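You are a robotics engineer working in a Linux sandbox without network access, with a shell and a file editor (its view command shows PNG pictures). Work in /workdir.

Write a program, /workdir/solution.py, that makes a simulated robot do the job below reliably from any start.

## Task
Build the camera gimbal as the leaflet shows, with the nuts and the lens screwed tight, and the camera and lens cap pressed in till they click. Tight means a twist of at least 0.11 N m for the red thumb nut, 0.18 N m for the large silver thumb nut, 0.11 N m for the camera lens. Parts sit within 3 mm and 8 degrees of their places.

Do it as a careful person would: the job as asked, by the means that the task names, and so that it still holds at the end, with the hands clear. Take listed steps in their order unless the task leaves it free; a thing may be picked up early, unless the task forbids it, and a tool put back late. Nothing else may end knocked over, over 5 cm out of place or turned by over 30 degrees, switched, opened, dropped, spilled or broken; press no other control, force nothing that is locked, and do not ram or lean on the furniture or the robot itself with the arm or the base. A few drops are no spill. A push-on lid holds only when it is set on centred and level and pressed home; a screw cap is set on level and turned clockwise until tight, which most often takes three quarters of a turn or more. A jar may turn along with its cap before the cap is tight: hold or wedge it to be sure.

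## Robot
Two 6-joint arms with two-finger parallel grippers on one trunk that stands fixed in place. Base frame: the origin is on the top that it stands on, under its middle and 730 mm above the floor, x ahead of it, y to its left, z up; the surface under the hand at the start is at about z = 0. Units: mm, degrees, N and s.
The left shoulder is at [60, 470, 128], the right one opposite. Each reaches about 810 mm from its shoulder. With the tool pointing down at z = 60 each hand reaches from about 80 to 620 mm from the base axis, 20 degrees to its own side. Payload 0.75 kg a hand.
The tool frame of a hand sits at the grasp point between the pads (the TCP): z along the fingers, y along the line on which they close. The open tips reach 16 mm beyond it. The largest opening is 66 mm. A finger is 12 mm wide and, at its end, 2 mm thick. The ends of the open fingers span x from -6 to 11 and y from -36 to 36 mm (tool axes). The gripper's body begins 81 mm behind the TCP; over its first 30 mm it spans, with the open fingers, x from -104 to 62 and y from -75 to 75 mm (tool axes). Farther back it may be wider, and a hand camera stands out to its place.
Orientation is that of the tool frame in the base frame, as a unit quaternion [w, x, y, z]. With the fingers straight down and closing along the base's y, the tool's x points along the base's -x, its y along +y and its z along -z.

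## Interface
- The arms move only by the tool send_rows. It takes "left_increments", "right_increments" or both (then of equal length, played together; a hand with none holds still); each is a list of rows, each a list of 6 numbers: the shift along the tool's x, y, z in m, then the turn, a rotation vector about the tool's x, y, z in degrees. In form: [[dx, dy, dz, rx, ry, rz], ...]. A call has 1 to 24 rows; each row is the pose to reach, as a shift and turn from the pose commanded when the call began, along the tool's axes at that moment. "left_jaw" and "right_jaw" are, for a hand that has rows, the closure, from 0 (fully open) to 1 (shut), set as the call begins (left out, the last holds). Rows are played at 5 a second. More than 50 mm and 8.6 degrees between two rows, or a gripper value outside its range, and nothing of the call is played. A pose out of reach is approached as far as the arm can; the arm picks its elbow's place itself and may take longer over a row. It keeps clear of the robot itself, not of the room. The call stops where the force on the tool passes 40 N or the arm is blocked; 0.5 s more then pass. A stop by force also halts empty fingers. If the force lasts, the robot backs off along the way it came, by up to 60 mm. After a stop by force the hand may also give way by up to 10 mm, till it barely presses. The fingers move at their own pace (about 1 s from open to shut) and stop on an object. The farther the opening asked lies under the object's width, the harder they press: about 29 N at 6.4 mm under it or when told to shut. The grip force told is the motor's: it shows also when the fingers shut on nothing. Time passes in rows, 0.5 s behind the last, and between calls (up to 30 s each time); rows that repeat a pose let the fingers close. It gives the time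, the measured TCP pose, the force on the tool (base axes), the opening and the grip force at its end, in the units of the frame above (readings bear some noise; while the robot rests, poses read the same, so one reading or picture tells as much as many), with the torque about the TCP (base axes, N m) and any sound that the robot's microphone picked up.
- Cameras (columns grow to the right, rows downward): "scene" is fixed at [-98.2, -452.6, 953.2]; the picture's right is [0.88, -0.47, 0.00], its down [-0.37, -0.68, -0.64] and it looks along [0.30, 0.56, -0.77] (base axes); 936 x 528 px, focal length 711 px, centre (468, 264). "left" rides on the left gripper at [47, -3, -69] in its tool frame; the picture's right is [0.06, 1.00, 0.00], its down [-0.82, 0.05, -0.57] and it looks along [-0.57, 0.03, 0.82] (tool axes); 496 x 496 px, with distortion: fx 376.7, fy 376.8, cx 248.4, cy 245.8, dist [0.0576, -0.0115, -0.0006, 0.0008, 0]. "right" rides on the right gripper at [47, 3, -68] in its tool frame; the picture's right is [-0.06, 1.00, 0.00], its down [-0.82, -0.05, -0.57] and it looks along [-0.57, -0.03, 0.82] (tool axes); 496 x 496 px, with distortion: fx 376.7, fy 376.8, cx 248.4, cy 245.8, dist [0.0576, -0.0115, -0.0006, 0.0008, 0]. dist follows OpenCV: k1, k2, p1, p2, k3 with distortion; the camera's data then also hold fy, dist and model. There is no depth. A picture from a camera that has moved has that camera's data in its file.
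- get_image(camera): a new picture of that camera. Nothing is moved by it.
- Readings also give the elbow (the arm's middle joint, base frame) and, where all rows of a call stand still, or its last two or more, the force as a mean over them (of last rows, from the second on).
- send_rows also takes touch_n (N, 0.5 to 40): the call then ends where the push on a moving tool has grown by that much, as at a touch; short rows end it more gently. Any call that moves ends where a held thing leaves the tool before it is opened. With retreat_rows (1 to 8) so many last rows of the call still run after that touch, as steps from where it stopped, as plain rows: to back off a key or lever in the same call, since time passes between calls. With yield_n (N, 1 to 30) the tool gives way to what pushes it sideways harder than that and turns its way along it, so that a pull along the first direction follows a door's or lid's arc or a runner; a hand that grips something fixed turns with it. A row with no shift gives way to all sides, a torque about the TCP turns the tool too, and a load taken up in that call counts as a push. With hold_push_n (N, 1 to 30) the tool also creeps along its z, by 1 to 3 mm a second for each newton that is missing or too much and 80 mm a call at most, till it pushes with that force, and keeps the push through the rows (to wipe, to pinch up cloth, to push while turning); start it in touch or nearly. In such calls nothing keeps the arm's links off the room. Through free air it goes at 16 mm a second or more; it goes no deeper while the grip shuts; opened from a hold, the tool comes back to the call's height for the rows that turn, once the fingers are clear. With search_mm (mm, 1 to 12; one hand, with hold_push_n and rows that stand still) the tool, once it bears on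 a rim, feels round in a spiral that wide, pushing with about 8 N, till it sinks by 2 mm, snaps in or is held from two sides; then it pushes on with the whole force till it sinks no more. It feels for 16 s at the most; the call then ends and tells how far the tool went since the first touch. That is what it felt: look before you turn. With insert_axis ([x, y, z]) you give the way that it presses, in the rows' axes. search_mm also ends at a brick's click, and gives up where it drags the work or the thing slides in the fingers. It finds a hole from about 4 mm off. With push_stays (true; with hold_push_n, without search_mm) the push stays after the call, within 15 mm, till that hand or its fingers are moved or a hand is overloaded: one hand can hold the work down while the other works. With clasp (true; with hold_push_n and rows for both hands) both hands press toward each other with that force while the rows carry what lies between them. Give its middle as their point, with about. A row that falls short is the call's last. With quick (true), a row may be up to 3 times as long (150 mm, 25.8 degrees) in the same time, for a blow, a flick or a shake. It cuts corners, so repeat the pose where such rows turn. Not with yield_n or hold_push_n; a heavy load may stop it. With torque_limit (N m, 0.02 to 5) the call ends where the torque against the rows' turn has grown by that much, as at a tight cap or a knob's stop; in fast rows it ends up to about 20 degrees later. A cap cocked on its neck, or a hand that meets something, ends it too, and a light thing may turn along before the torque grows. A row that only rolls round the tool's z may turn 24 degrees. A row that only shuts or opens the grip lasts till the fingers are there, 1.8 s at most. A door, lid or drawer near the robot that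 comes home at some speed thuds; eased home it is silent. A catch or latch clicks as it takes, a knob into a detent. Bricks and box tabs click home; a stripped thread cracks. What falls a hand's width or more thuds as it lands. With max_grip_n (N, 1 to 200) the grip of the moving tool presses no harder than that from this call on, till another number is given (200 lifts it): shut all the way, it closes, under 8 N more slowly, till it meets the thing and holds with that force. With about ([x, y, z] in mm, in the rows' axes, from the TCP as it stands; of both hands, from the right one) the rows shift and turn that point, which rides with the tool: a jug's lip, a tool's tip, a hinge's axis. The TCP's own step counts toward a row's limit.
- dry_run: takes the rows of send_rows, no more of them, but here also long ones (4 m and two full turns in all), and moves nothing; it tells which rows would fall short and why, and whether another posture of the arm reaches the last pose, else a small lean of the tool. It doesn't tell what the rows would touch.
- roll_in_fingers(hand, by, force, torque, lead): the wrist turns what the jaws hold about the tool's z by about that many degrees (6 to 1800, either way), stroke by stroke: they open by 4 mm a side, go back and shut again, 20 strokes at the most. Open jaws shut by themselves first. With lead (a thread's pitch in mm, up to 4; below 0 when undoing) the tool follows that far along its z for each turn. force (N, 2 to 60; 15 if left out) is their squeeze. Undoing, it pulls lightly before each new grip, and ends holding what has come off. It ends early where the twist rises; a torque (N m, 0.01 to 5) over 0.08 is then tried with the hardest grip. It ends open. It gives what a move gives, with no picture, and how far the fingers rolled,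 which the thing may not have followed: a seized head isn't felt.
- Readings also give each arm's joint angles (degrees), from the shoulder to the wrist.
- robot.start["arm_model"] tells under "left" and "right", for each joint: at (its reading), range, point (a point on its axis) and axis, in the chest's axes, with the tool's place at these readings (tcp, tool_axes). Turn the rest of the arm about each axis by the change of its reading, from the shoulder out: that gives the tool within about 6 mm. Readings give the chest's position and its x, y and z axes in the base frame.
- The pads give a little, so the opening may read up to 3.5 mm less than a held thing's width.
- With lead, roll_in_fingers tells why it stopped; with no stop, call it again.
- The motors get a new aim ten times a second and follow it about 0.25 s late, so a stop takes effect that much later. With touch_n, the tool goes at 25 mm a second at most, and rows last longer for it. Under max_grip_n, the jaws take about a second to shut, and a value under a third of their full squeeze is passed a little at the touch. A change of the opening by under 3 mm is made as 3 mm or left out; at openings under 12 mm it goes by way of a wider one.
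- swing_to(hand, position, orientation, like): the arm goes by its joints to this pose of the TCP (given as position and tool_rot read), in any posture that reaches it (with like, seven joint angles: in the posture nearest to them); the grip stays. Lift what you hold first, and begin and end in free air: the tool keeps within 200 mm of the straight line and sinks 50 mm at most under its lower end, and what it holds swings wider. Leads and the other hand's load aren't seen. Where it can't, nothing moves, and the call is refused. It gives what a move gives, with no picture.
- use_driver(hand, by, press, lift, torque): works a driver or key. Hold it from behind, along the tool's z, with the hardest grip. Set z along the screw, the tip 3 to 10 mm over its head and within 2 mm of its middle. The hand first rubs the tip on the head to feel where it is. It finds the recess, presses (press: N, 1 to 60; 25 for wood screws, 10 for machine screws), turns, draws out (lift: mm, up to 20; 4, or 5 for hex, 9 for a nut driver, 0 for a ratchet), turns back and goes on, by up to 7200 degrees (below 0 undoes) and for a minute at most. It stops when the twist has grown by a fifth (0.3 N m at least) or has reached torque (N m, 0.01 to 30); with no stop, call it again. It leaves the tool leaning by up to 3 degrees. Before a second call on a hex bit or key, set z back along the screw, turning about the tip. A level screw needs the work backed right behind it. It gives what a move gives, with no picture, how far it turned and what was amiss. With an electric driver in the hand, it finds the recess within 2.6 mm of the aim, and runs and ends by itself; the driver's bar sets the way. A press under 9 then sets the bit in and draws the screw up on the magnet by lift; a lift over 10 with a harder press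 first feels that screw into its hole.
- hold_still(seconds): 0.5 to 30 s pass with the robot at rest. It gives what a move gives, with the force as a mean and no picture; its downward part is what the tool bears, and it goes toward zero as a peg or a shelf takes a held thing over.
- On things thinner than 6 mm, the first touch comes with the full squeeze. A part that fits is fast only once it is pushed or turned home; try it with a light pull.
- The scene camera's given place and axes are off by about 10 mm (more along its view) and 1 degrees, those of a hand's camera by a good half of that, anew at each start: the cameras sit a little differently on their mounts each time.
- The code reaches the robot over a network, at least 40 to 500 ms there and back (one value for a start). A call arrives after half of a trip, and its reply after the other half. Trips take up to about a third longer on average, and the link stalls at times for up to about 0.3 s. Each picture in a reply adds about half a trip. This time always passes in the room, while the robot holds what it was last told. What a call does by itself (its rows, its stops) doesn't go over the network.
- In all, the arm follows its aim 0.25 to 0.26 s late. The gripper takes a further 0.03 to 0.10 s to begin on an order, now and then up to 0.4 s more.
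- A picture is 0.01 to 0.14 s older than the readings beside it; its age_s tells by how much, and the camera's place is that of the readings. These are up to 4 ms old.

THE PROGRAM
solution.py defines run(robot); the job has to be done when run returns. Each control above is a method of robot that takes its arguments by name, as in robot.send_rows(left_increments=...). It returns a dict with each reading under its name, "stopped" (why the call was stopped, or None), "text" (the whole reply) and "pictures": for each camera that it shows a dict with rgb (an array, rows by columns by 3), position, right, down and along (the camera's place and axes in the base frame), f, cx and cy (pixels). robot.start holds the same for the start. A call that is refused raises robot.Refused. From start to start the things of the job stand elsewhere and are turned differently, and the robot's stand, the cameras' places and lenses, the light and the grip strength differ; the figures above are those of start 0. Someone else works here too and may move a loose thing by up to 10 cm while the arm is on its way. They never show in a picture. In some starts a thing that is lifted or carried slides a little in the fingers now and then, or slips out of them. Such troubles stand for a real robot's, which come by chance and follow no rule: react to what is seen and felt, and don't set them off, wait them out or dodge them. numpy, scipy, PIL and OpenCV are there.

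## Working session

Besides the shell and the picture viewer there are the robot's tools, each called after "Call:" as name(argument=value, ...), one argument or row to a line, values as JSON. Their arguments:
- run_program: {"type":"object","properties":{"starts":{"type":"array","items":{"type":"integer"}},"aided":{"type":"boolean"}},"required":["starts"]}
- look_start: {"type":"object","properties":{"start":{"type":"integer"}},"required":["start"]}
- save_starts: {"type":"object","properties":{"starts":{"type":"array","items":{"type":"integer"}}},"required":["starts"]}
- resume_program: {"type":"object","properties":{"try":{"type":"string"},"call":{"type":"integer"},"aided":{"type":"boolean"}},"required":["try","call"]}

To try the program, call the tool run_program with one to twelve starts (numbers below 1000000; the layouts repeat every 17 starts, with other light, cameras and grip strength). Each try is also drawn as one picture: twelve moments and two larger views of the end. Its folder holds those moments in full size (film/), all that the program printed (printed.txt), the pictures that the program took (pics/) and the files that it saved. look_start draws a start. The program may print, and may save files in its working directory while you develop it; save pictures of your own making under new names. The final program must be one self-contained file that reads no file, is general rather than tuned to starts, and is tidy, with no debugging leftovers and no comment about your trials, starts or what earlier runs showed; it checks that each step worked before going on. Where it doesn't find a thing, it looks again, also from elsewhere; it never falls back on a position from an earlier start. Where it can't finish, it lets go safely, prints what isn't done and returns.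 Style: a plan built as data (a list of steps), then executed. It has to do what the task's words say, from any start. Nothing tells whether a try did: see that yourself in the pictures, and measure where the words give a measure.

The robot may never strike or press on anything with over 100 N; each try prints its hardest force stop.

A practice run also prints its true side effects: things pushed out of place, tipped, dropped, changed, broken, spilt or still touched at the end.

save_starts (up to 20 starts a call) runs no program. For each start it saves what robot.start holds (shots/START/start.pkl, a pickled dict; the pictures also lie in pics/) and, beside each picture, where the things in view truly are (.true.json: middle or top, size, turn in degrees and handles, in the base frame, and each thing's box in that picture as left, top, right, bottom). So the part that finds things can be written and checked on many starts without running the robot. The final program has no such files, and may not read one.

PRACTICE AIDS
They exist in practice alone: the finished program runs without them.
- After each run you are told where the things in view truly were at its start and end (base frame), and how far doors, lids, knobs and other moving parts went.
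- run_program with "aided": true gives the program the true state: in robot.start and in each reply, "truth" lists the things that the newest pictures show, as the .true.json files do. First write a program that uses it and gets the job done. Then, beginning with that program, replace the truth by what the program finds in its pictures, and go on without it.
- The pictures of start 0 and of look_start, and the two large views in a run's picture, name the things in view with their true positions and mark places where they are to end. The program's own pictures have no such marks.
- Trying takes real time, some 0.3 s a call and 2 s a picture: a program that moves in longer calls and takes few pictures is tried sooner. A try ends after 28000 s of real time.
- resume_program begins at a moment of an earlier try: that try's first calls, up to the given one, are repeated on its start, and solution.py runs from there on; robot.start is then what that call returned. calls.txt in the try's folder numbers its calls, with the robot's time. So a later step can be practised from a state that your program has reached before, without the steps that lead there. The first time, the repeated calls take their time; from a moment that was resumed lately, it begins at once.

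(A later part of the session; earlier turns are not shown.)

Call:
run_program(
  starts=[32,33,18,19,20,21],
  aided=true,
)

```text
start 32: the program ran to its end; ended at 481 s after 334 calls; force stops 0; side effects: none; picture: runs/044_start32/film.png
truly, at the start (base frame, mm): gimbal mounting plate middle [128.0, 267.0, 24.0], turned -92.0 degrees; tall blue damper middle [451.0, 131.0, 8.0], turned 7.0 degrees; short white damper middle [301.0, 140.0, 6.0], turned 20.0 degrees; tall blue damper middle [128.0, 22.0, 8.0], turned -112.0 degrees; short white damper middle [436.0, 54.0, 6.0], turned -77.0 degrees; tall blue damper middle [102.0, 85.0, 8.0], turned 17.0 degrees; short white damper middle [414.0, 216.0, 6.0], turned 147.0 degrees; tall blue damper middle [172.0, 394.0, 8.0], turned -27.0 degrees; short white damper middle [320.0, 451.0, 6.0], turned -120.0 degrees; floating plate middle [439.0, 357.0, 20.0], turned -52.0 degrees; pan motor middle [354.0, -135.0, 10.0], turned -127.0 degrees; gimbal yoke middle [115.0, -132.0, 33.0], turned -84.0 degrees; red thumb nut middle [502.0, 162.0, 6.0], turned 44.0 degrees; red thumb nut middle [322.0, 78.0, 6.0], turned 20.0 degrees; red thumb nut middle [402.0, 116.0, 6.0], turned 58.0 degrees; red thumb nut middle [180.0, -24.0, 6.0], turned 20.0 degrees
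truly, at the end (base frame, mm): gimbal mounting plate middle [128.0, 267.0, 24.0], turned -92.0 degrees; tall blue damper middle [451.0, 131.0, 8.0], turned 7.0 degrees; short white damper middle [301.0, 140.0, 6.0], turned 20.0 degrees; tall blue damper middle [128.0, 22.0, 8.0], turned -112.0 degrees; short white damper middle [436.0, 54.0, 6.0], turned -77.0 degrees; tall blue damper middle [102.0, 85.0, 8.0], turned 17.0 degrees; short white damper middle [414.0, 216.0, 6.0], turned 147.0 degrees; tall blue damper middle [172.0, 394.0, 8.0], turned -27.0 degrees; short white damper middle [320.0, 451.0, 6.0], turned -120.0 degrees; floating plate middle [439.0, 357.0, 20.0], turned -52.0 degrees; pan motor middle [354.0, -135.0, 10.0], turned -127.0 degrees; gimbal yoke middle [115.0, -132.0, 33.0], turned -84.0 degrees; red thumb nut middle [502.0, 162.0, 6.0], turned 44.0 degrees; red thumb nut middle [305.0, 268.0, 10.0], turned -31.0 degrees; red thumb nut middle [395.0, 112.0, 6.0], turned 58.0 degrees; red thumb nut middle [180.0, -24.0, 6.0], turned 20.0 degrees
flip the red thumb nut is not where it was
<lambda> the red thumb nut is not where it was
<lambda> the red thumb nut is not where it was
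<lambda> the red thumb nut is not where it was
flip the lens cap is not where it was

start 33: the program ran to its end; ended at 932 s after 511 calls; force stops 1, the hardest at 41 N; side effects: none; picture: runs/044_start33/film.png
truly, at the start (base frame, mm): gimbal mounting plate middle [339.0, 42.0, 24.0], turned -106.0 degrees; tall blue damper middle [147.0, -6.0, 8.0], turned 16.0 degrees; short white damper middle [287.0, 267.0, 6.0], turned -33.0 degrees; tall blue damper middle [278.0, -70.0, 8.0], turned -67.0 degrees; short white damper middle [123.0, 87.0, 6.0], turned 161.0 degrees; tall blue damper middle [294.0, 366.0, 8.0], turned 3.0 degrees; short white damper middle [181.0, 126.0, 6.0], turned -116.0 degrees; tall blue damper middle [205.0, 86.0, 8.0], turned -163.0 degrees; short white damper middle [347.0, 288.0, 6.0], turned -42.0 degrees; floating plate middle [458.0, 235.0, 20.0], turned -92.0 degrees; gimbal yoke middle [413.0, -173.0, 33.0], turned 151.0 degrees; red thumb nut middle [262.0, 186.0, 6.0], turned 157.0 degrees; red thumb nut middle [221.0, 266.0, 6.0], turned 147.0 degrees; red thumb nut middle [447.0, 17.0, 6.0], turned 54.0 degrees; red thumb nut middle [359.0, 150.0, 6.0], turned -64.0 degrees; large silver thumb nut middle [353.0, -67.0, 7.0], turned 28.0 degrees
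truly, at the end (base frame, mm): gimbal mounting plate middle [339.0, 42.0, 24.0], turned -106.0 degrees; tall blue damper middle [147.0, -6.0, 8.0], turned 16.0 degrees; short white damper middle [287.0, 267.0, 6.0], turned -33.0 degrees; tall blue damper middle [278.0, -70.0, 8.0], turned -67.0 degrees; short white damper middle [123.0, 87.0, 6.0], turned 161.0 degrees; tall blue damper middle [239.0, 350.0, 8.0], turned -2.0 degrees; short white damper middle [181.0, 126.0, 6.0], turned -116.0 degrees; tall blue damper middle [205.0, 86.0, 8.0], turned -163.0 degrees; short white damper middle [347.0, 288.0, 6.0], turned -42.0 degrees; floating plate middle [458.0, 235.0, 20.0], turned -92.0 degrees; pan motor middle [318.0, -217.0, 10.0], turned 153.0 degrees; gimbal yoke middle [413.0, -173.0, 33.0], turned 151.0 degrees; red thumb nut middle [262.0, 186.0, 6.0], turned 157.0 degrees; red thumb nut middle [221.0, 266.0, 6.0], turned 147.0 degrees; red thumb nut middle [447.0, 17.0, 6.0], turned 54.0 degrees; red thumb nut middle [359.0, 150.0, 6.0], turned -64.0 degrees
flip the silver thumb nut is not where it was
flip the lens has been moved
<lambda> the lens has been moved

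start 18: the program ran to its end; ended at 3108 s after 1752 calls; force stops 0; side effects: none; picture: runs/044_start18/film.png
truly, at the start (base frame, mm): gimbal mounting plate middle [328.0, 62.0, 24.0], turned 13.0 degrees; tall blue damper middle [441.0, 152.0, 8.0], turned 139.0 degrees; short white damper middle [361.0, 154.0, 6.0], turned -96.0 degrees; tall blue damper middle [263.0, 195.0, 8.0], turned 4.0 degrees; short white damper middle [240.0, 321.0, 6.0], turned 174.0 degrees; tall blue damper middle [299.0, 289.0, 8.0], turned -147.0 degrees; short white damper middle [106.0, 218.0, 6.0], turned 13.0 degrees; tall blue damper middle [339.0, 383.0, 8.0], turned -157.0 degrees; short white damper middle [274.0, 395.0, 6.0], turned 126.0 degrees; floating plate middle [418.0, 267.0, 20.0], turned -85.0 degrees; pan motor middle [180.0, -293.0, 10.0], turned -89.0 degrees; gimbal yoke middle [235.0, -189.0, 33.0], turned -12.0 degrees; red thumb nut middle [212.0, 136.0, 6.0], turned 165.0 degrees; red thumb nut middle [220.0, -47.0, 6.0], turned -29.0 degrees; red thumb nut middle [150.0, 167.0, 6.0], turned -8.0 degrees; red thumb nut middle [214.0, 77.0, 6.0], turned 120.0 degrees
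truly, at the end (base frame, mm): gimbal mounting plate middle [374.0, 423.0, 24.0], turned -41.0 degrees; short white damper middle [385.0, 366.0, 32.0], turned -163.0 degrees; short white damper middle [317.0, 426.0, 32.0], turned 153.0 degrees; floating plate middle [375.0, 422.0, 42.0], turned 139.0 degrees; pan motor middle [374.0, 422.0, 36.0], turned -110.0 degrees; gimbal yoke middle [374.0, 422.0, 79.0], turned 139.0 degrees; red thumb nut middle [433.0, 420.0, 44.0], turned -158.0 degrees; red thumb nut middle [316.0, 426.0, 44.0], turned 4.0 degrees; red thumb nut middle [386.0, 366.0, 44.0], turned 94.0 degrees; red thumb nut middle [363.0, 480.0, 44.0], turned 154.0 degrees; survey camera middle [374.0, 422.0, 98.0], turned -41.0 degrees; lens cap middle [374.0, 422.0, 142.0], turned -37.0 degrees; propeller blade middle [305.0, -554.0, 67.0], turned 90.0 degrees; red scrap tray middle [420.0, -430.0, 11.0], turned -90.0 degrees; spinner cap middle [305.0, -650.0, 94.0], turned -90.0 degrees; hub plate middle [305.0, -650.0, 80.0], turned -90.0 degrees
put on the red thumb nut 2: the red thumb nut is not where it was
DONE

start 19: the program ran to its end; ended at 3552 s after 1809 calls; force stops 0; side effects: none; picture: runs/044_start19/film.png
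truly, at the start (base frame, mm): gimbal mounting plate middle [279.0, -20.0, 24.0], turned 140.0 degrees; tall blue damper middle [438.0, 136.0, 8.0], turned -17.0 degrees; short white damper middle [224.0, 280.0, 6.0], turned 76.0 degrees; tall blue damper middle [321.0, 200.0, 8.0], turned -145.0 degrees; short white damper middle [229.0, 230.0, 6.0], turned -54.0 degrees; tall blue damper middle [199.0, 343.0, 8.0], turned 150.0 degrees; short white damper middle [152.0, 159.0, 6.0], turned -164.0 degrees; tall blue damper middle [120.0, -43.0, 8.0], turned 146.0 degrees; short white damper middle [277.0, 264.0, 6.0], turned 49.0 degrees; floating plate middle [412.0, 230.0, 20.0], turned -90.0 degrees; pan motor middle [369.0, -160.0, 10.0], turned 167.0 degrees; gimbal yoke middle [139.0, -254.0, 33.0], turned 160.0 degrees; red thumb nut middle [114.0, 248.0, 6.0], turned 34.0 degrees; red thumb nut middle [299.0, 313.0, 6.0], turned -94.0 degrees; red thumb nut middle [502.0, 312.0, 6.0], turned 95.0 degrees; red thumb nut middle [302.0, 421.0, 6.0], turned -18.0 degrees
truly, at the end (base frame, mm): gimbal mounting plate middle [395.0, 391.0, 24.0], turned -170.0 degrees; short white damper middle [446.0, 363.0, 32.0], turned 104.0 degrees; short white damper middle [356.0, 348.0, 32.0], turned -37.0 degrees; short white damper middle [434.0, 434.0, 32.0], turned -119.0 degrees; short white damper middle [344.0, 418.0, 32.0], turned 71.0 degrees; floating plate middle [394.0, 390.0, 42.0], turned 10.0 degrees; pan motor middle [395.0, 390.0, 36.0], turned -103.0 degrees; gimbal yoke middle [395.0, 390.0, 79.0], turned -169.0 degrees; red thumb nut middle [434.0, 434.0, 44.0], turned 152.0 degrees; red thumb nut middle [356.0, 347.0, 44.0], turned -116.0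 degrees; red thumb nut middle [447.0, 363.0, 44.0], turned 26.0 degrees; red thumb nut middle [343.0, 418.0, 44.0], turned -46.0 degrees; survey camera middle [395.0, 390.0, 98.0], turned -169.0 degrees; camera lens middle [395.0, 390.0, 129.0], turned 152.0 degrees; lens cap middle [395.0, 390.0, 143.0], turned 136.0 degrees; red scrap tray middle [420.0, -480.0, 11.0], turned -90.0 degrees
DONE

start 20: the program ran to its end; ended at 2827 s after 1722 calls; force stops 0; side effects: none; picture: runs/044_start20/film.png
truly, at the start (base frame, mm): gimbal mounting plate middle [350.0, 19.0, 24.0], turned -94.0 degrees; tall blue damper middle [494.0, -9.0, 8.0], turned 154.0 degrees; short white damper middle [163.0, 270.0, 6.0], turned 40.0 degrees; tall blue damper middle [320.0, -128.0, 8.0], turned -109.0 degrees; short white damper middle [484.0, 379.0, 6.0], turned 56.0 degrees; tall blue damper middle [223.0, 129.0, 8.0], turned 108.0 degrees; short white damper middle [302.0, 235.0, 6.0], turned -93.0 degrees; tall blue damper middle [401.0, 148.0, 8.0], turned -64.0 degrees; short white damper middle [83.0, 245.0, 6.0], turned 153.0 degrees; floating plate middle [465.0, 242.0, 20.0], turned -94.0 degrees; pan motor middle [247.0, 70.0, 10.0], turned 104.0 degrees; gimbal yoke middle [206.0, -160.0, 33.0], turned -17.0 degrees; red thumb nut middle [436.0, 110.0, 6.0], turned -94.0 degrees; red thumb nut middle [451.0, -24.0, 6.0], turned 93.0 degrees; red thumb nut middle [261.0, 216.0, 6.0], turned -164.0 degrees; red thumb nut middle [368.0, 219.0, 6.0], turned 166.0 degrees
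truly, at the end (base frame, mm): gimbal mounting plate middle [364.0, 346.0, 24.0], turned -58.0 degrees; tall blue damper middle [358.0, 289.0, 14.0], turned 89.0 degrees; short white damper middle [358.0, 289.0, 32.0], turned 133.0 degrees; tall blue damper middle [310.0, 367.0, 14.0], turned 128.0 degrees; short white damper middle [309.0, 366.0, 32.0], turned -100.0 degrees; short white damper middle [419.0, 326.0, 32.0], turned -35.0 degrees; floating plate middle [364.0, 346.0, 42.0], turned -58.0 degrees; pan motor middle [365.0, 346.0, 36.0], turned 126.0 degrees; gimbal yoke middle [364.0, 346.0, 79.0], turned 122.0 degrees; red thumb nut middle [358.0, 288.0, 44.0], turned -104.0 degrees; red thumb nut middle [419.0, 326.0, 44.0], turned 89.0 degrees; red thumb nut middle [309.0, 367.0, 44.0], turned -168.0 degrees; red thumb nut middle [371.0, 405.0, 44.0], turned 178.0 degrees; large silver thumb nut middle [364.0, 346.0, 58.0], turned -84.0 degrees; survey camera middle [364.0, 346.0, 98.0], turned 122.0 degrees; camera lens middle [364.0, 346.0, 129.0], turned 151.0 degrees
DONE

start 21: the program ran to its end; ended at 3254 s after 1931 calls; force stops 0; side effects: none; picture: runs/044_start21/film.png
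truly, at the start (base frame, mm): gimbal mounting plate middle [377.0, -33.0, 24.0], turned 89.0 degrees; tall blue damper middle [218.0, 42.0, 8.0], turned 66.0 degrees; short white damper middle [440.0, 173.0, 6.0], turned -178.0 degrees; tall blue damper middle [286.0, -12.0, 8.0], turned -134.0 degrees; short white damper middle [157.0, 53.0, 6.0], turned 142.0 degrees; tall blue damper middle [280.0, 386.0, 8.0], turned -144.0 degrees; short white damper middle [251.0, 119.0, 6.0], turned -149.0 degrees; tall blue damper middle [132.0, 277.0, 8.0], turned 129.0 degrees; short white damper middle [392.0, 283.0, 6.0], turned -42.0 degrees; floating plate middle [351.0, 139.0, 20.0], turned 96.0 degrees; pan motor middle [76.0, -220.0, 10.0], turned -173.0 degrees; gimbal yoke middle [212.0, -134.0, 33.0], turned -48.0 degrees; red thumb nut middle [275.0, 432.0, 6.0], turned -136.0 degrees; red thumb nut middle [262.0, 321.0, 6.0], turned -106.0 degrees; red thumb nut middle [202.0, 305.0, 6.0], turned -141.0 degrees; red thumb nut middle [186.0, 197.0, 6.0], turned 30.0 degrees
truly, at the end (base frame, mm): gimbal mounting plate middle [363.0, 369.0, 24.0], turned -178.0 degrees; short white damper middle [409.0, 334.0, 32.0], turned -177.0 degrees; short white damper middle [407.0, 406.0, 32.0], turned -96.0 degrees; short white damper middle [316.0, 402.0, 32.0], turned -74.0 degrees; short white damper middle [318.0, 331.0, 32.0], turned -57.0 degrees; floating plate middle [362.0, 369.0, 42.0], turned 2.0 degrees; pan motor middle [362.0, 368.0, 36.0], turned 139.0 degrees; gimbal yoke middle [362.0, 369.0, 79.0], turned -179.0 degrees; red thumb nut middle [407.0, 406.0, 44.0], turned 174.0 degrees; red thumb nut middle [315.0, 403.0, 44.0], turned -124.0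 degrees; red thumb nut middle [410.0, 334.0, 44.0], turned -85.0 degrees; red thumb nut middle [318.0, 331.0, 44.0], turned 30.0 degrees; survey camera middle [362.0, 369.0, 98.0], turned 1.0 degrees; camera lens middle [362.0, 369.0, 129.0], turned -122.0 degrees; lens cap middle [362.0, 369.0, 142.0], turned 35.0 degrees; red scrap tray middle [420.0, -480.0, 11.0], turned -90.0 degrees
put on the white damper 2: the white damper 2 won't go on
put on the white damper 3: the white damper has been moved
put on the white damper 3: the white damper is not where it was
DONE
```

```bash
cd /workdir; f=runs/044_start18/log.txt; n=$(grep -n "PRINT" $f | head -1 | cut -d: -f1); sed -n "$((n-8)),$((n+12))p" $f | grep -v "  dry" | cut -c1-200; echo; f=runs/044_start21/log.txt; n=$(grep -n "STEP put on the white damper 2" $f | cut -d: -f1); m=$(grep -n "STEP put on the white damper 4" $f | cut -d: -f1); sed -n "${n},${m}p" $f | grep -v "  dry\|settle [1-4] " | cut -c1-190 | head -120
```

```text
[606 1080s]   wrench 0.200 [0.11, 0.11, 0.14, 0.2, 0.21] tcp [438.08 423.96  54.29] tilt 0.1 q6 -134 w 18.5 Fz 10.9 Mz 0.21
[610 1084s]   fit spot q 0.70 n 552 at [437.38 423.73  -0.  ] moved [-0.09  0.17 -0.  ] [-0.  -0.   0.1]
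[610 1084s]   fit confirm q 0.87 n 83 at [437.54 423.78  37.41] moved [ 0.16  0.06 -0.59] [0. 0. 0.]
[610 1084s]   colour confirm red thumb nut 0.76 [ 1.22 -0.04 -1.36]
[610 1084s] CHECKPOINT tighten the red thumb nut 1 cpu 103
[610 1084s] STEP put on the red thumb nut 2
[615 1095s]   fit spot q 0.07 n 84 at [218.26  80.18  -0.  ] moved [ 8.04  4.24 -0.  ] [-0.  0. -0.]
[615 1095s]   fit spot q 0.16 n 83 at [227.22  88.25  -0.  ] moved [17.01 12.31 -0.  ] [-0.  0.  0.]
[615 1095s] PRINT put on the red thumb nut 2: the red thumb nut is not where it was
[629 1114s]   found red thumb nut [275. 124.   6.] yaw -0 true [([278.0, 125.0, 6.0], 123.0, 0, [0.0, 12.0])]
[629 1114s]  search done red thumb nut True 9
[633 1120s]   fit spot q 0.91 n 84 at [146.49 166.74  -0.  ] moved [-0.2   1.01 -0.  ] [-0. -0. -0.]
[633 1120s]   way up? red thumb nut [([150.0, 167.0, 6.0], -8.0, 0, [0.0, 12.0])]
[633 1120s]   fit check_way_up q 0.91 n 84 at [146.49 166.74  -0.  ] moved [-0.  0. -0.] [-0. -0. -0.]
[633 1120s]   colour check_way_up red thumb nut 0.45 [ 1.14 -0.03 -1.3 ]
[633 1120s]   fit check_way_up q 0.37 n 135 at [146.41 166.81  -0.  ] moved [-0.09  0.07 -0.  ] [-0.  0. -0.]
[633 1120s]   colour check_way_up red thumb nut/2 0.36 [ 1.07 -0.04 -1.37]
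[635 1124s]   settle 1 [-0.52  0.59  0.  ]
[637 1128s]  picked red thumb nut by left lean 15 at [146. 167.] tcp [145.85 171.68  49.86] tilt 14.8 q6 25 w 18.7 Fz -2.8 Mz -0.01 part [145.96 168.75  30.17]
[646 1143s]   feel_down True 5 tcp [391.36 284.15  19.17] tilt 14.5 q6 -30 w 18.7 Fz 10.7 Mz 0.03 part [394.18 283.94  -0.53]
[649 1146s]   fit spot q 0.88 n 84 at [394.73 283.94  -0.  ] moved [ 0.55 -0.   -0.  ] [ 0.  0. -0.]

[434 703s] STEP put on the white damper 2
[438 707s]   fit spot q 0.84 n 98 at [252.45 115.87   0.  ] moved [-0.03 -0.28  0.  ] [-0. -0. -0.]
[444 718s]  picked white damper by left lean 0 at [252. 116.] tcp [252.65 116.57  48.17] tilt 0.4 q6 -0 w 16.6 Fz -2.8 Mz 0.03 part [252.06 117.64  28.74]
[447 721s]   HOLD white damper q 0.53 [ 0.4 -0.1 -0.6 -0.9  1.4  0. ] w 16.6 est [326.4 394.3  79.2] true [([325.0, 396.0, 79.0], -102.0, 0, [73.0, 85.0])]
[447 721s]   fit check_hold q 0.54 n 79 at [326.32 394.1   73.23] moved [-0.09 -0.18 -0.  ] [ 0.  0. -0.]
[447 721s]   fit spot q 0.53 n 411 at [325.55 393.76  -0.  ] moved [-0.42 -0.07 -0.  ] [ 0.   0.  -0.2]
[447 721s]   fit find_axis q 0.59 n 22 at [325.87 393.65   0.  ] moved [ 0.32 -0.12  0.  ] [0. 0. 0.]
[454 734s]   settle 6 [0.12 0.59 0.58]
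[455 735s]   dip 4.6 went 3.0 tcp [326.3  394.51  66.07] tilt 0.3 q6 -1 w 16.6 Fz 5.6 Mz -0.02 part [325.07 394.7   46.63]
[456 737s]   dip 2.2 went -0.0 tcp [326.3  394.5   66.08] tilt 0.4 q6 -1 w 16.6 Fz 5.8 Mz -0.02 part [325.03 394.69  46.65]
[457 742s]   wiggle tcp [326.71 394.98  66.09] tilt 0.5 q6 -1 w 16.6 Fz 6.9 Mz 0.0 part [325.41 395.17  46.66]
[458 744s]   dip 2.2 went 0.0 tcp [326.81 394.98  66.09] tilt 0.5 q6 -1 w 16.6 Fz 4.8 Mz -0.02 part [325.51 395.17  46.66]
[459 750s]   wiggle tcp [327.01 395.15  65.8 ] tilt 0.7 q6 -1 w 16.6 Fz 8.9 Mz -0.02 part [325.64 395.36  46.38]
[460 751s]   dip 2.2 went -0.1 tcp [327.11 395.15  65.9 ] tilt 0.7 q6 -1 w 16.6 Fz 5.2 Mz -0.02 part [325.74 395.36  46.48]
[464 754s]   HOLD white damper q 0.54 [ 0.3  0.1 -0.6 -0.8  0.5 -0. ] w 16.6 est [324.2 394.3  77.3] true [([323.0, 397.0, 78.0], -102.0, 0, [72.0, 84.0])]
[464 754s]   fit check_hold q 0.53 n 79 at [324.18 394.36  71.27] moved [0.01 0.03 0.  ] [ 0. -0. -0.]
[464 754s]   fit spot q 0.50 n 397 at [325.1 393.9  -0. ] moved [-0.44  0.13 -0.  ] [ 0.  0. -0.]
[464 754s]   fit spot q 0.50 n 397 at [325.1 393.9  -0. ] moved [-0.44  0.13 -0.  ] [ 0.  0. -0.]
[464 754s]   fit find_axis q 0.58 n 18 at [325.15 393.74  -0.  ] moved [ 0.05 -0.15 -0.  ] [ 0. -0. -0.]
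[473 769s]   settle 8 [-0.59  0.44 -0.15]
[474 771s]   dip 3.8 went 2.3 tcp [325.49 394.64  66.04] tilt 0.4 q6 -1 w 16.6 Fz 3.2 Mz 0.0 part [324.3  394.65  46.6 ]
[475 772s]   dip 2.2 went 0.1 tcp [325.5  394.64  65.94] tilt 0.4 q6 -1 w 16.6 Fz 6.6 Mz 0.0 part [324.3  394.65  46.5 ]
[476 778s]   wiggle tcp [325.88 394.83  65.94] tilt 0.4 q6 -0 w 16.6 Fz 6.2 Mz 0.0 part [324.62 394.89  46.51]
[477 780s]   dip 2.2 went 0.0 tcp [325.88 394.92  65.94] tilt 0.4 q6 -0 w 16.6 Fz 6.6 Mz 0.0 part [324.62 394.99  46.51]
[478 785s]   wiggle tcp [326.28 395.11  66.05] tilt 0.5 q6 0 w 16.6 Fz 6.1 Mz 0.0 part [324.99 395.18  46.62]
[479 787s]   dip 2.2 went 0.0 tcp [326.28 395.11  66.05] tilt 0.5 q6 -0 w 16.6 Fz 5.6 Mz 0.02 part [324.98 395.18  46.62]
[483 789s]   HOLD white damper q 0.50 [ 0.3  0.1 -0.5 -0.2  0.1 -0. ] w 16.6 est [324.1 394.6  77.5] true [([323.0, 397.0, 78.0], -102.0, 0, [72.0, 84.0])]
[483 789s]   fit check_hold q 0.50 n 78 at [324.09 394.66  71.54] moved [0.04 0.09 0.  ] [ 0. -0. -0.]
[483 789s]   fit spot q 0.49 n 395 at [325.31 393.89  -0.  ] moved [ 0.21 -0.01 -0.  ] [ 0.   0.  -0.1]
[483 789s]   fit spot q 0.49 n 395 at [325.31 393.89  -0.  ] moved [ 0.21 -0.01 -0.  ] [ 0.   0.  -0.1]
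[483 789s]   fit find_axis q 0.55 n 17 at [325.32 393.75  -0.  ] moved [ 0.01 -0.14 -0.  ] [ 0. -0. -0.]
[488 798s]   dip 4.6 went 3.0 tcp [326.21 394.1   66.09] tilt 0.3 q6 -1 w 16.6 Fz 4.3 Mz 0.01 part [325.04 394.38  46.65]
[489 800s]   dip 2.2 went -0.1 tcp [326.21 394.08  66.2 ] tilt 0.4 q6 -1 w 16.6 Fz 5.0 Mz -0.03 part [325.   394.36  46.77]
[490 805s]   wiggle tcp [326.22 394.37  66.11] tilt 0.5 q6 -1 w 16.6 Fz 7.7 Mz -0.01 part [324.96 394.65  46.68]
[491 807s]   dip 2.2 went 0.0 tcp [326.22 394.37  66.11] tilt 0.5 q6 -1 w 16.6 Fz 3.3 Mz -0.01 part [324.96 394.65  46.68]
[492 812s]   wiggle tcp [326.82 394.86  66.2 ] tilt 0.5 q6 -1 w 16.6 Fz 5.4 Mz 0.0 part [325.57 395.15  46.77]
[493 814s]   dip 2.2 went -0.0 tcp [326.72 394.95  66.21] tilt 0.6 q6 -1 w 16.6 Fz 4.7 Mz 0.03 part [325.43 395.23  46.79]
[497 816s]   HOLD white damper q 0.50 [ 0.4  0.  -0.8 -1.   1.  -0. ] w 16.6 est [324.6 394.6  77.9] true [([323.0, 397.0, 78.0], -102.0, 0, [72.0, 84.0])]
[497 816s]   fit check_hold q 0.51 n 78 at [324.67 394.51  71.93] moved [ 0.04 -0.06  0.  ] [ 0. -0.  0.]
[497 816s]   fit spot q 0.52 n 404 at [325.16 394.03  -0.  ] moved [-0.16  0.14 -0.  ] [0.  0.  0.1]
[497 816s]   fit find_axis q 0.60 n 20 at [325.13 393.96  -0.  ] moved [-0.03 -0.07 -0.  ] [ 0. -0. -0.]
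[508 835s]   settle 10 [-1.17  0.76  0.65]
[509 837s]   dip 4.6 went 3.1 tcp [324.51 394.82  66.03] tilt 0.7 q6 -1 w 16.6 Fz 5.3 Mz -0.02 part [323.21 395.04  46.61]
[510 838s]   dip 2.2 went -0.0 tcp [324.51 394.9   66.04] tilt 0.8 q6 -1 w 16.6 Fz 3.6 Mz -0.01 part [323.18 395.13  46.62]
[511 844s]   wiggle tcp [324.51 395.18  65.95] tilt 1.0 q6 -1 w 16.6 Fz 6.5 Mz 0.01 part [323.14 395.41  46.53]
[512 846s]   dip 2.2 went -0.1 tcp [324.51 395.28  66.05] tilt 1.0 q6 -1 w 16.6 Fz 5.8 Mz -0.02 part [323.14 395.51  46.63]
[513 851s]   wiggle tcp [324.92 395.27  65.86] tilt 1.1 q6 -1 w 16.6 Fz 6.0 Mz -0.01 part [323.51 395.51  46.44]
[514 852s]   dip 2.2 went -0.0 tcp [324.91 395.26  65.87] tilt 1.2 q6 -1 w 16.6 Fz 7.4 Mz -0.01 part [323.47 395.5   46.45]
[515 854s] PRINT put on the white damper 2: the white damper 2 won't go on
[527 872s]   feel_down True 6 tcp [251.13 117.7   19.01] tilt 0.9 q6 -1 w 16.6 Fz 10.7 Mz 0.0 part [250.4  118.86  -0.41]
[530 876s]   fit spot q 0.84 n 98 at [250.36 119.12   0.  ] moved [-0.04  0.27  0.  ] [-0. -0. -0.]
[530 876s]  put down
[536 882s]   found white damper [250. 119.   6.] yaw -0 true [([249.0, 122.0, 6.0], -148.0, 0, [0.0, 12.0])]
[536 882s]  search done white damper True 4
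[540 887s]   fit spot q 0.81 n 98 at [250.27 118.74   0.  ] moved [-0.1  -0.67  0.  ] [-0. -0. -0.]
[545 897s]  picked white damper by left lean 0 at [250. 119.] tcp [247.93 119.94  49.09] tilt 0.3 q6 45 w 16.2 Fz -2.2 Mz 0.02 part [247.89 120.19  29.53]
[548 900s]   HOLD white damper q 0.62 [ 0.7 -0.1 -0.9 -0.5  0.7 -0. ] w 16.2 est [323.7 394.6  79. ] true [([322.0, 397.0, 79.0], -61.0, 1, [73.0, 85.0])]
[548 900s]   fit check_hold q 0.61 n 78 at [323.52 394.56  72.97] moved [-0.19 -0.06  0.  ] [ 0. -0. -0.]
[548 900s]   fit spot q 0.53 n 377 at [325.23 394.07  -0.  ] moved [ 0.08  0.03 -0.  ] [ 0.  0. -0.]
[548 900s]   fit find_axis q 0.56 n 19 at [325.24 394.06  -0.  ] moved [ 0.01 -0.01 -0.  ] [ 0. -0.  0.]
[556 914s]   settle 7 [-0.13  0.13  0.55]
[557 916s]   dip 4.5 went 2.7 tcp [325.05 394.3   66.36] tilt 0.6 q6 5 w 16.2 Fz 5.5 Mz 0.01 part [324.46 394.27  46.81]
[558 918s]   dip 2.2 went -0.1 tcp [325.15 394.3   66.46] tilt 0.6 q6 5 w 16.2 Fz 6.0 Mz 0.01 part [324.56 394.27  46.91]
[559 923s]   wiggle tcp [325.53 394.31  66.35] tilt 0.7 q6 5 w 16.2 Fz 7.2 Mz -0.01 part [324.91 394.32  46.81]
[560 924s]   dip 2.2 went -0.1 tcp [325.53 394.31  66.45] tilt 0.7 q6 5 w 16.2 Fz 4.7 Mz -0.03 part [324.91 394.32  46.91]
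[564 927s]   HOLD white damper q 0.59 [ 0.5  0.  -0.9 -0.8  0.6 -0. ] w 16.2 est [323.7 394.8  77.9] true [([322.0, 397.0, 78.0], -60.0, 1, [72.0, 84.0])]
[564 927s]   fit check_hold q 0.60 n 78 at [323.66 394.74  71.89] moved [ 0.   -0.02  0.  ] [ 0. -0. -0.]
[564 927s]   fit spot q 0.53 n 371 at [325.32 393.99  -0.  ] moved [ 0.09 -0.08 -0.  ] [ 0.   0.  -0.1]
[564 927s]   fit find_axis q 0.54 n 16 at [325.53 393.84  -0.  ] moved [ 0.21 -0.15 -0.  ] [0. 0. 0.]
[567 933s]   dip 4.8 went 2.9 tcp [325.49 394.27  66.5 ] tilt 0.5 q6 4 w 16.2 Fz 3.1 Mz 0.01 part [324.96 394.32  46.95]
[568 934s]   dip 2.2 went -0.0 tcp [325.29 394.35  66.51] tilt 0.6 q6 4 w 16.2 Fz 4.3 Mz 0.03 part [324.72 394.41  46.97]
[569 940s]   wiggle tcp [326.55 394.56  65.82] tilt 0.4 q6 4 w 16.2 Fz 1.4 Mz -0.01 part [326.05 394.53  46.27]
[570 941s]   dip 2.2 went 0.1 tcp [326.45 394.45  65.73] tilt 0.5 q6 4 w 16.2 Fz 3.1 Mz -0.03 part [325.91 394.43  46.18]
[571 947s]   wiggle tcp [326.33 395.65  63.71] tilt 0.8 q6 4 w 16.2 Fz -0.8 Mz -0.07 part [325.69 395.73  44.16]
[572 948s]   dip 2.2 went 0.7 tcp [326.13 395.64  63.03] tilt 1.1 q6 4 w 16.2 Fz 1.2 Mz 0.0 part [325.41 395.73  43.48]
[578 958s]   feel_down True 5 tcp [325.79 395.37  45.34] tilt 0.4 q6 4 w 16.9 Fz 7.02 Mz 0.06 part [325.32 395.26  25.79]
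[581 961s]   fit spot q 0.54 n 445 at [324.65 395.69  -0.  ] moved [-0.68  1.7  -0.  ] [ 0.   0.  -0.9]
[581 961s]   fit confirm q 0.76 n 68 at [324.82 395.57  26.56] moved [ 0.18 -0.12  0.56] [ 0.  0. -0.]
[581 961s]   colour confirm white damper 0.39 [ 0.34  0.04 -0.35]
[581 961s] CHECKPOINT put on the white damper 2 cpu 79
[581 961s] STEP put on the white damper 3
[585 966s]   fit spot q 0.84 n 98 at [431.9  174.03   0.  ] moved [-8.82  3.27  0.  ] [-0. -0. -0.]
[585 966s] PRINT put on the white damper 3: the white damper has been moved
[594 974s]   fit spot q 0.02 n 98 at [433.65 175.31   0.  ] moved [1.75 1.28 0.  ] [-0.  0. -0.]
[594 974s]   fit spot q 0.00 n 81 at [413.76 163.57   0.  ] moved [-18.14 -10.46   0.  ] [ 0. -0.  0.]
[594 974s] PRINT put on the white damper 3: the white damper is not where it was
[603 986s]   found white damper [364. 208.   6.] yaw -0 true [([363.0, 210.0, 6.0], -168.0, 0, [0.0, 12.0])]
[603 986s]  search done white damper True 4
[607 992s]   fit spot q 0.87 n 97 at [364.41 207.37   0.  ] moved [-0.01 -0.32  0.  ] [-0. -0. -0.]
[611 1000s]  picked white damper by left lean 0 at [364. 207.] tcp [362.79 208.85  48.18] tilt 0.6 q6 45 w 16.5 Fz -2.7 Mz -0.03 part [362.65 208.64  29.03]
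[614 1003s]   HOLD white damper q 0.68 [ 0.9 -0.1 -0.5 -0.2  1.   0. ] w 16.5 est [431.1 351.   78.1] true [([430.0, 354.0, 78.0], -163.0, 0, [72.0, 84.0])]
[614 1003s]   fit check_hold q 0.69 n 78 at [430.85 351.56  72.07] moved [-0.22  0.56  0.  ] [ 0. -0. -0.]
[614 1003s]   fit spot q 0.59 n 251 at [433.09 351.21  -0.  ] moved [ 0.54  0.29 -0.  ] [ 0.  -0.   0.4]
[614 1003s]   fit find_axis q 0.50 n 21 at [433.34 351.21   0.  ] moved [0.26 0.   0.  ] [-0.  0. -0.]
[620 1013s]   dip 5.0 went 2.9 tcp [433.92 351.43  66.25] tilt 0.2 q6 63 w 16.5 Fz 1.1 Mz 0.04 part [433.69 351.64  47.1 ]
[621 1015s]   dip 2.2 went 0.4 tcp [433.71 351.53  65.85] tilt 0.3 q6 63 w 16.5 Fz 3.2 Mz 0.0 part [433.46 351.76  46.7 ]
[622 1020s]   wiggle tcp [433.7  352.22  64.54] tilt 0.5 q6 63 w 16.5 Fz -0.1 Mz -0.03 part [433.39 352.5   45.39]
[623 1022s]   dip 2.2 went 0.2 tcp [433.6  352.12  64.34] tilt 0.5 q6 63 w 16.5 Fz 1.1 Mz 0.0 part [433.29 352.4   45.19]
[624 1027s]   wiggle tcp [433.48 352.72  62.44] tilt 0.8 q6 63 w 16.5 Fz 0.9 Mz -0.03 part [433.08 353.07  43.29]
[625 1029s]   dip 2.2 went 0.3 tcp [433.38 352.82  62.13] tilt 0.8 q6 63 w 16.5 Fz 1.1 Mz 0.03 part [432.99 353.17  42.99]
[632 1040s]   feel_down True 6 tcp [432.21 352.63  44.76] tilt 0.7 q6 63 w 17.4 Fz 8.86 Mz 0.0 part [431.88 352.71  25.62]
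[635 1043s]   fit spot q 0.61 n 317 at [432.18 352.94  -0.  ] moved [-0.91  1.73 -0.  ] [ 0.  -0.   1.3]
[635 1043s]   fit confirm q 0.79 n 68 at [432.12 353.02  26.57] moved [-0.05  0.09  0.57] [-0. -0. -0.]
[635 1043s]   colour confirm white damper 0.34 [ 0.34  0.05 -0.3 ]
[635 1043s] CHECKPOINT put on the white damper 3 cpu 82
[635 1043s] STEP put on the white damper 4
```

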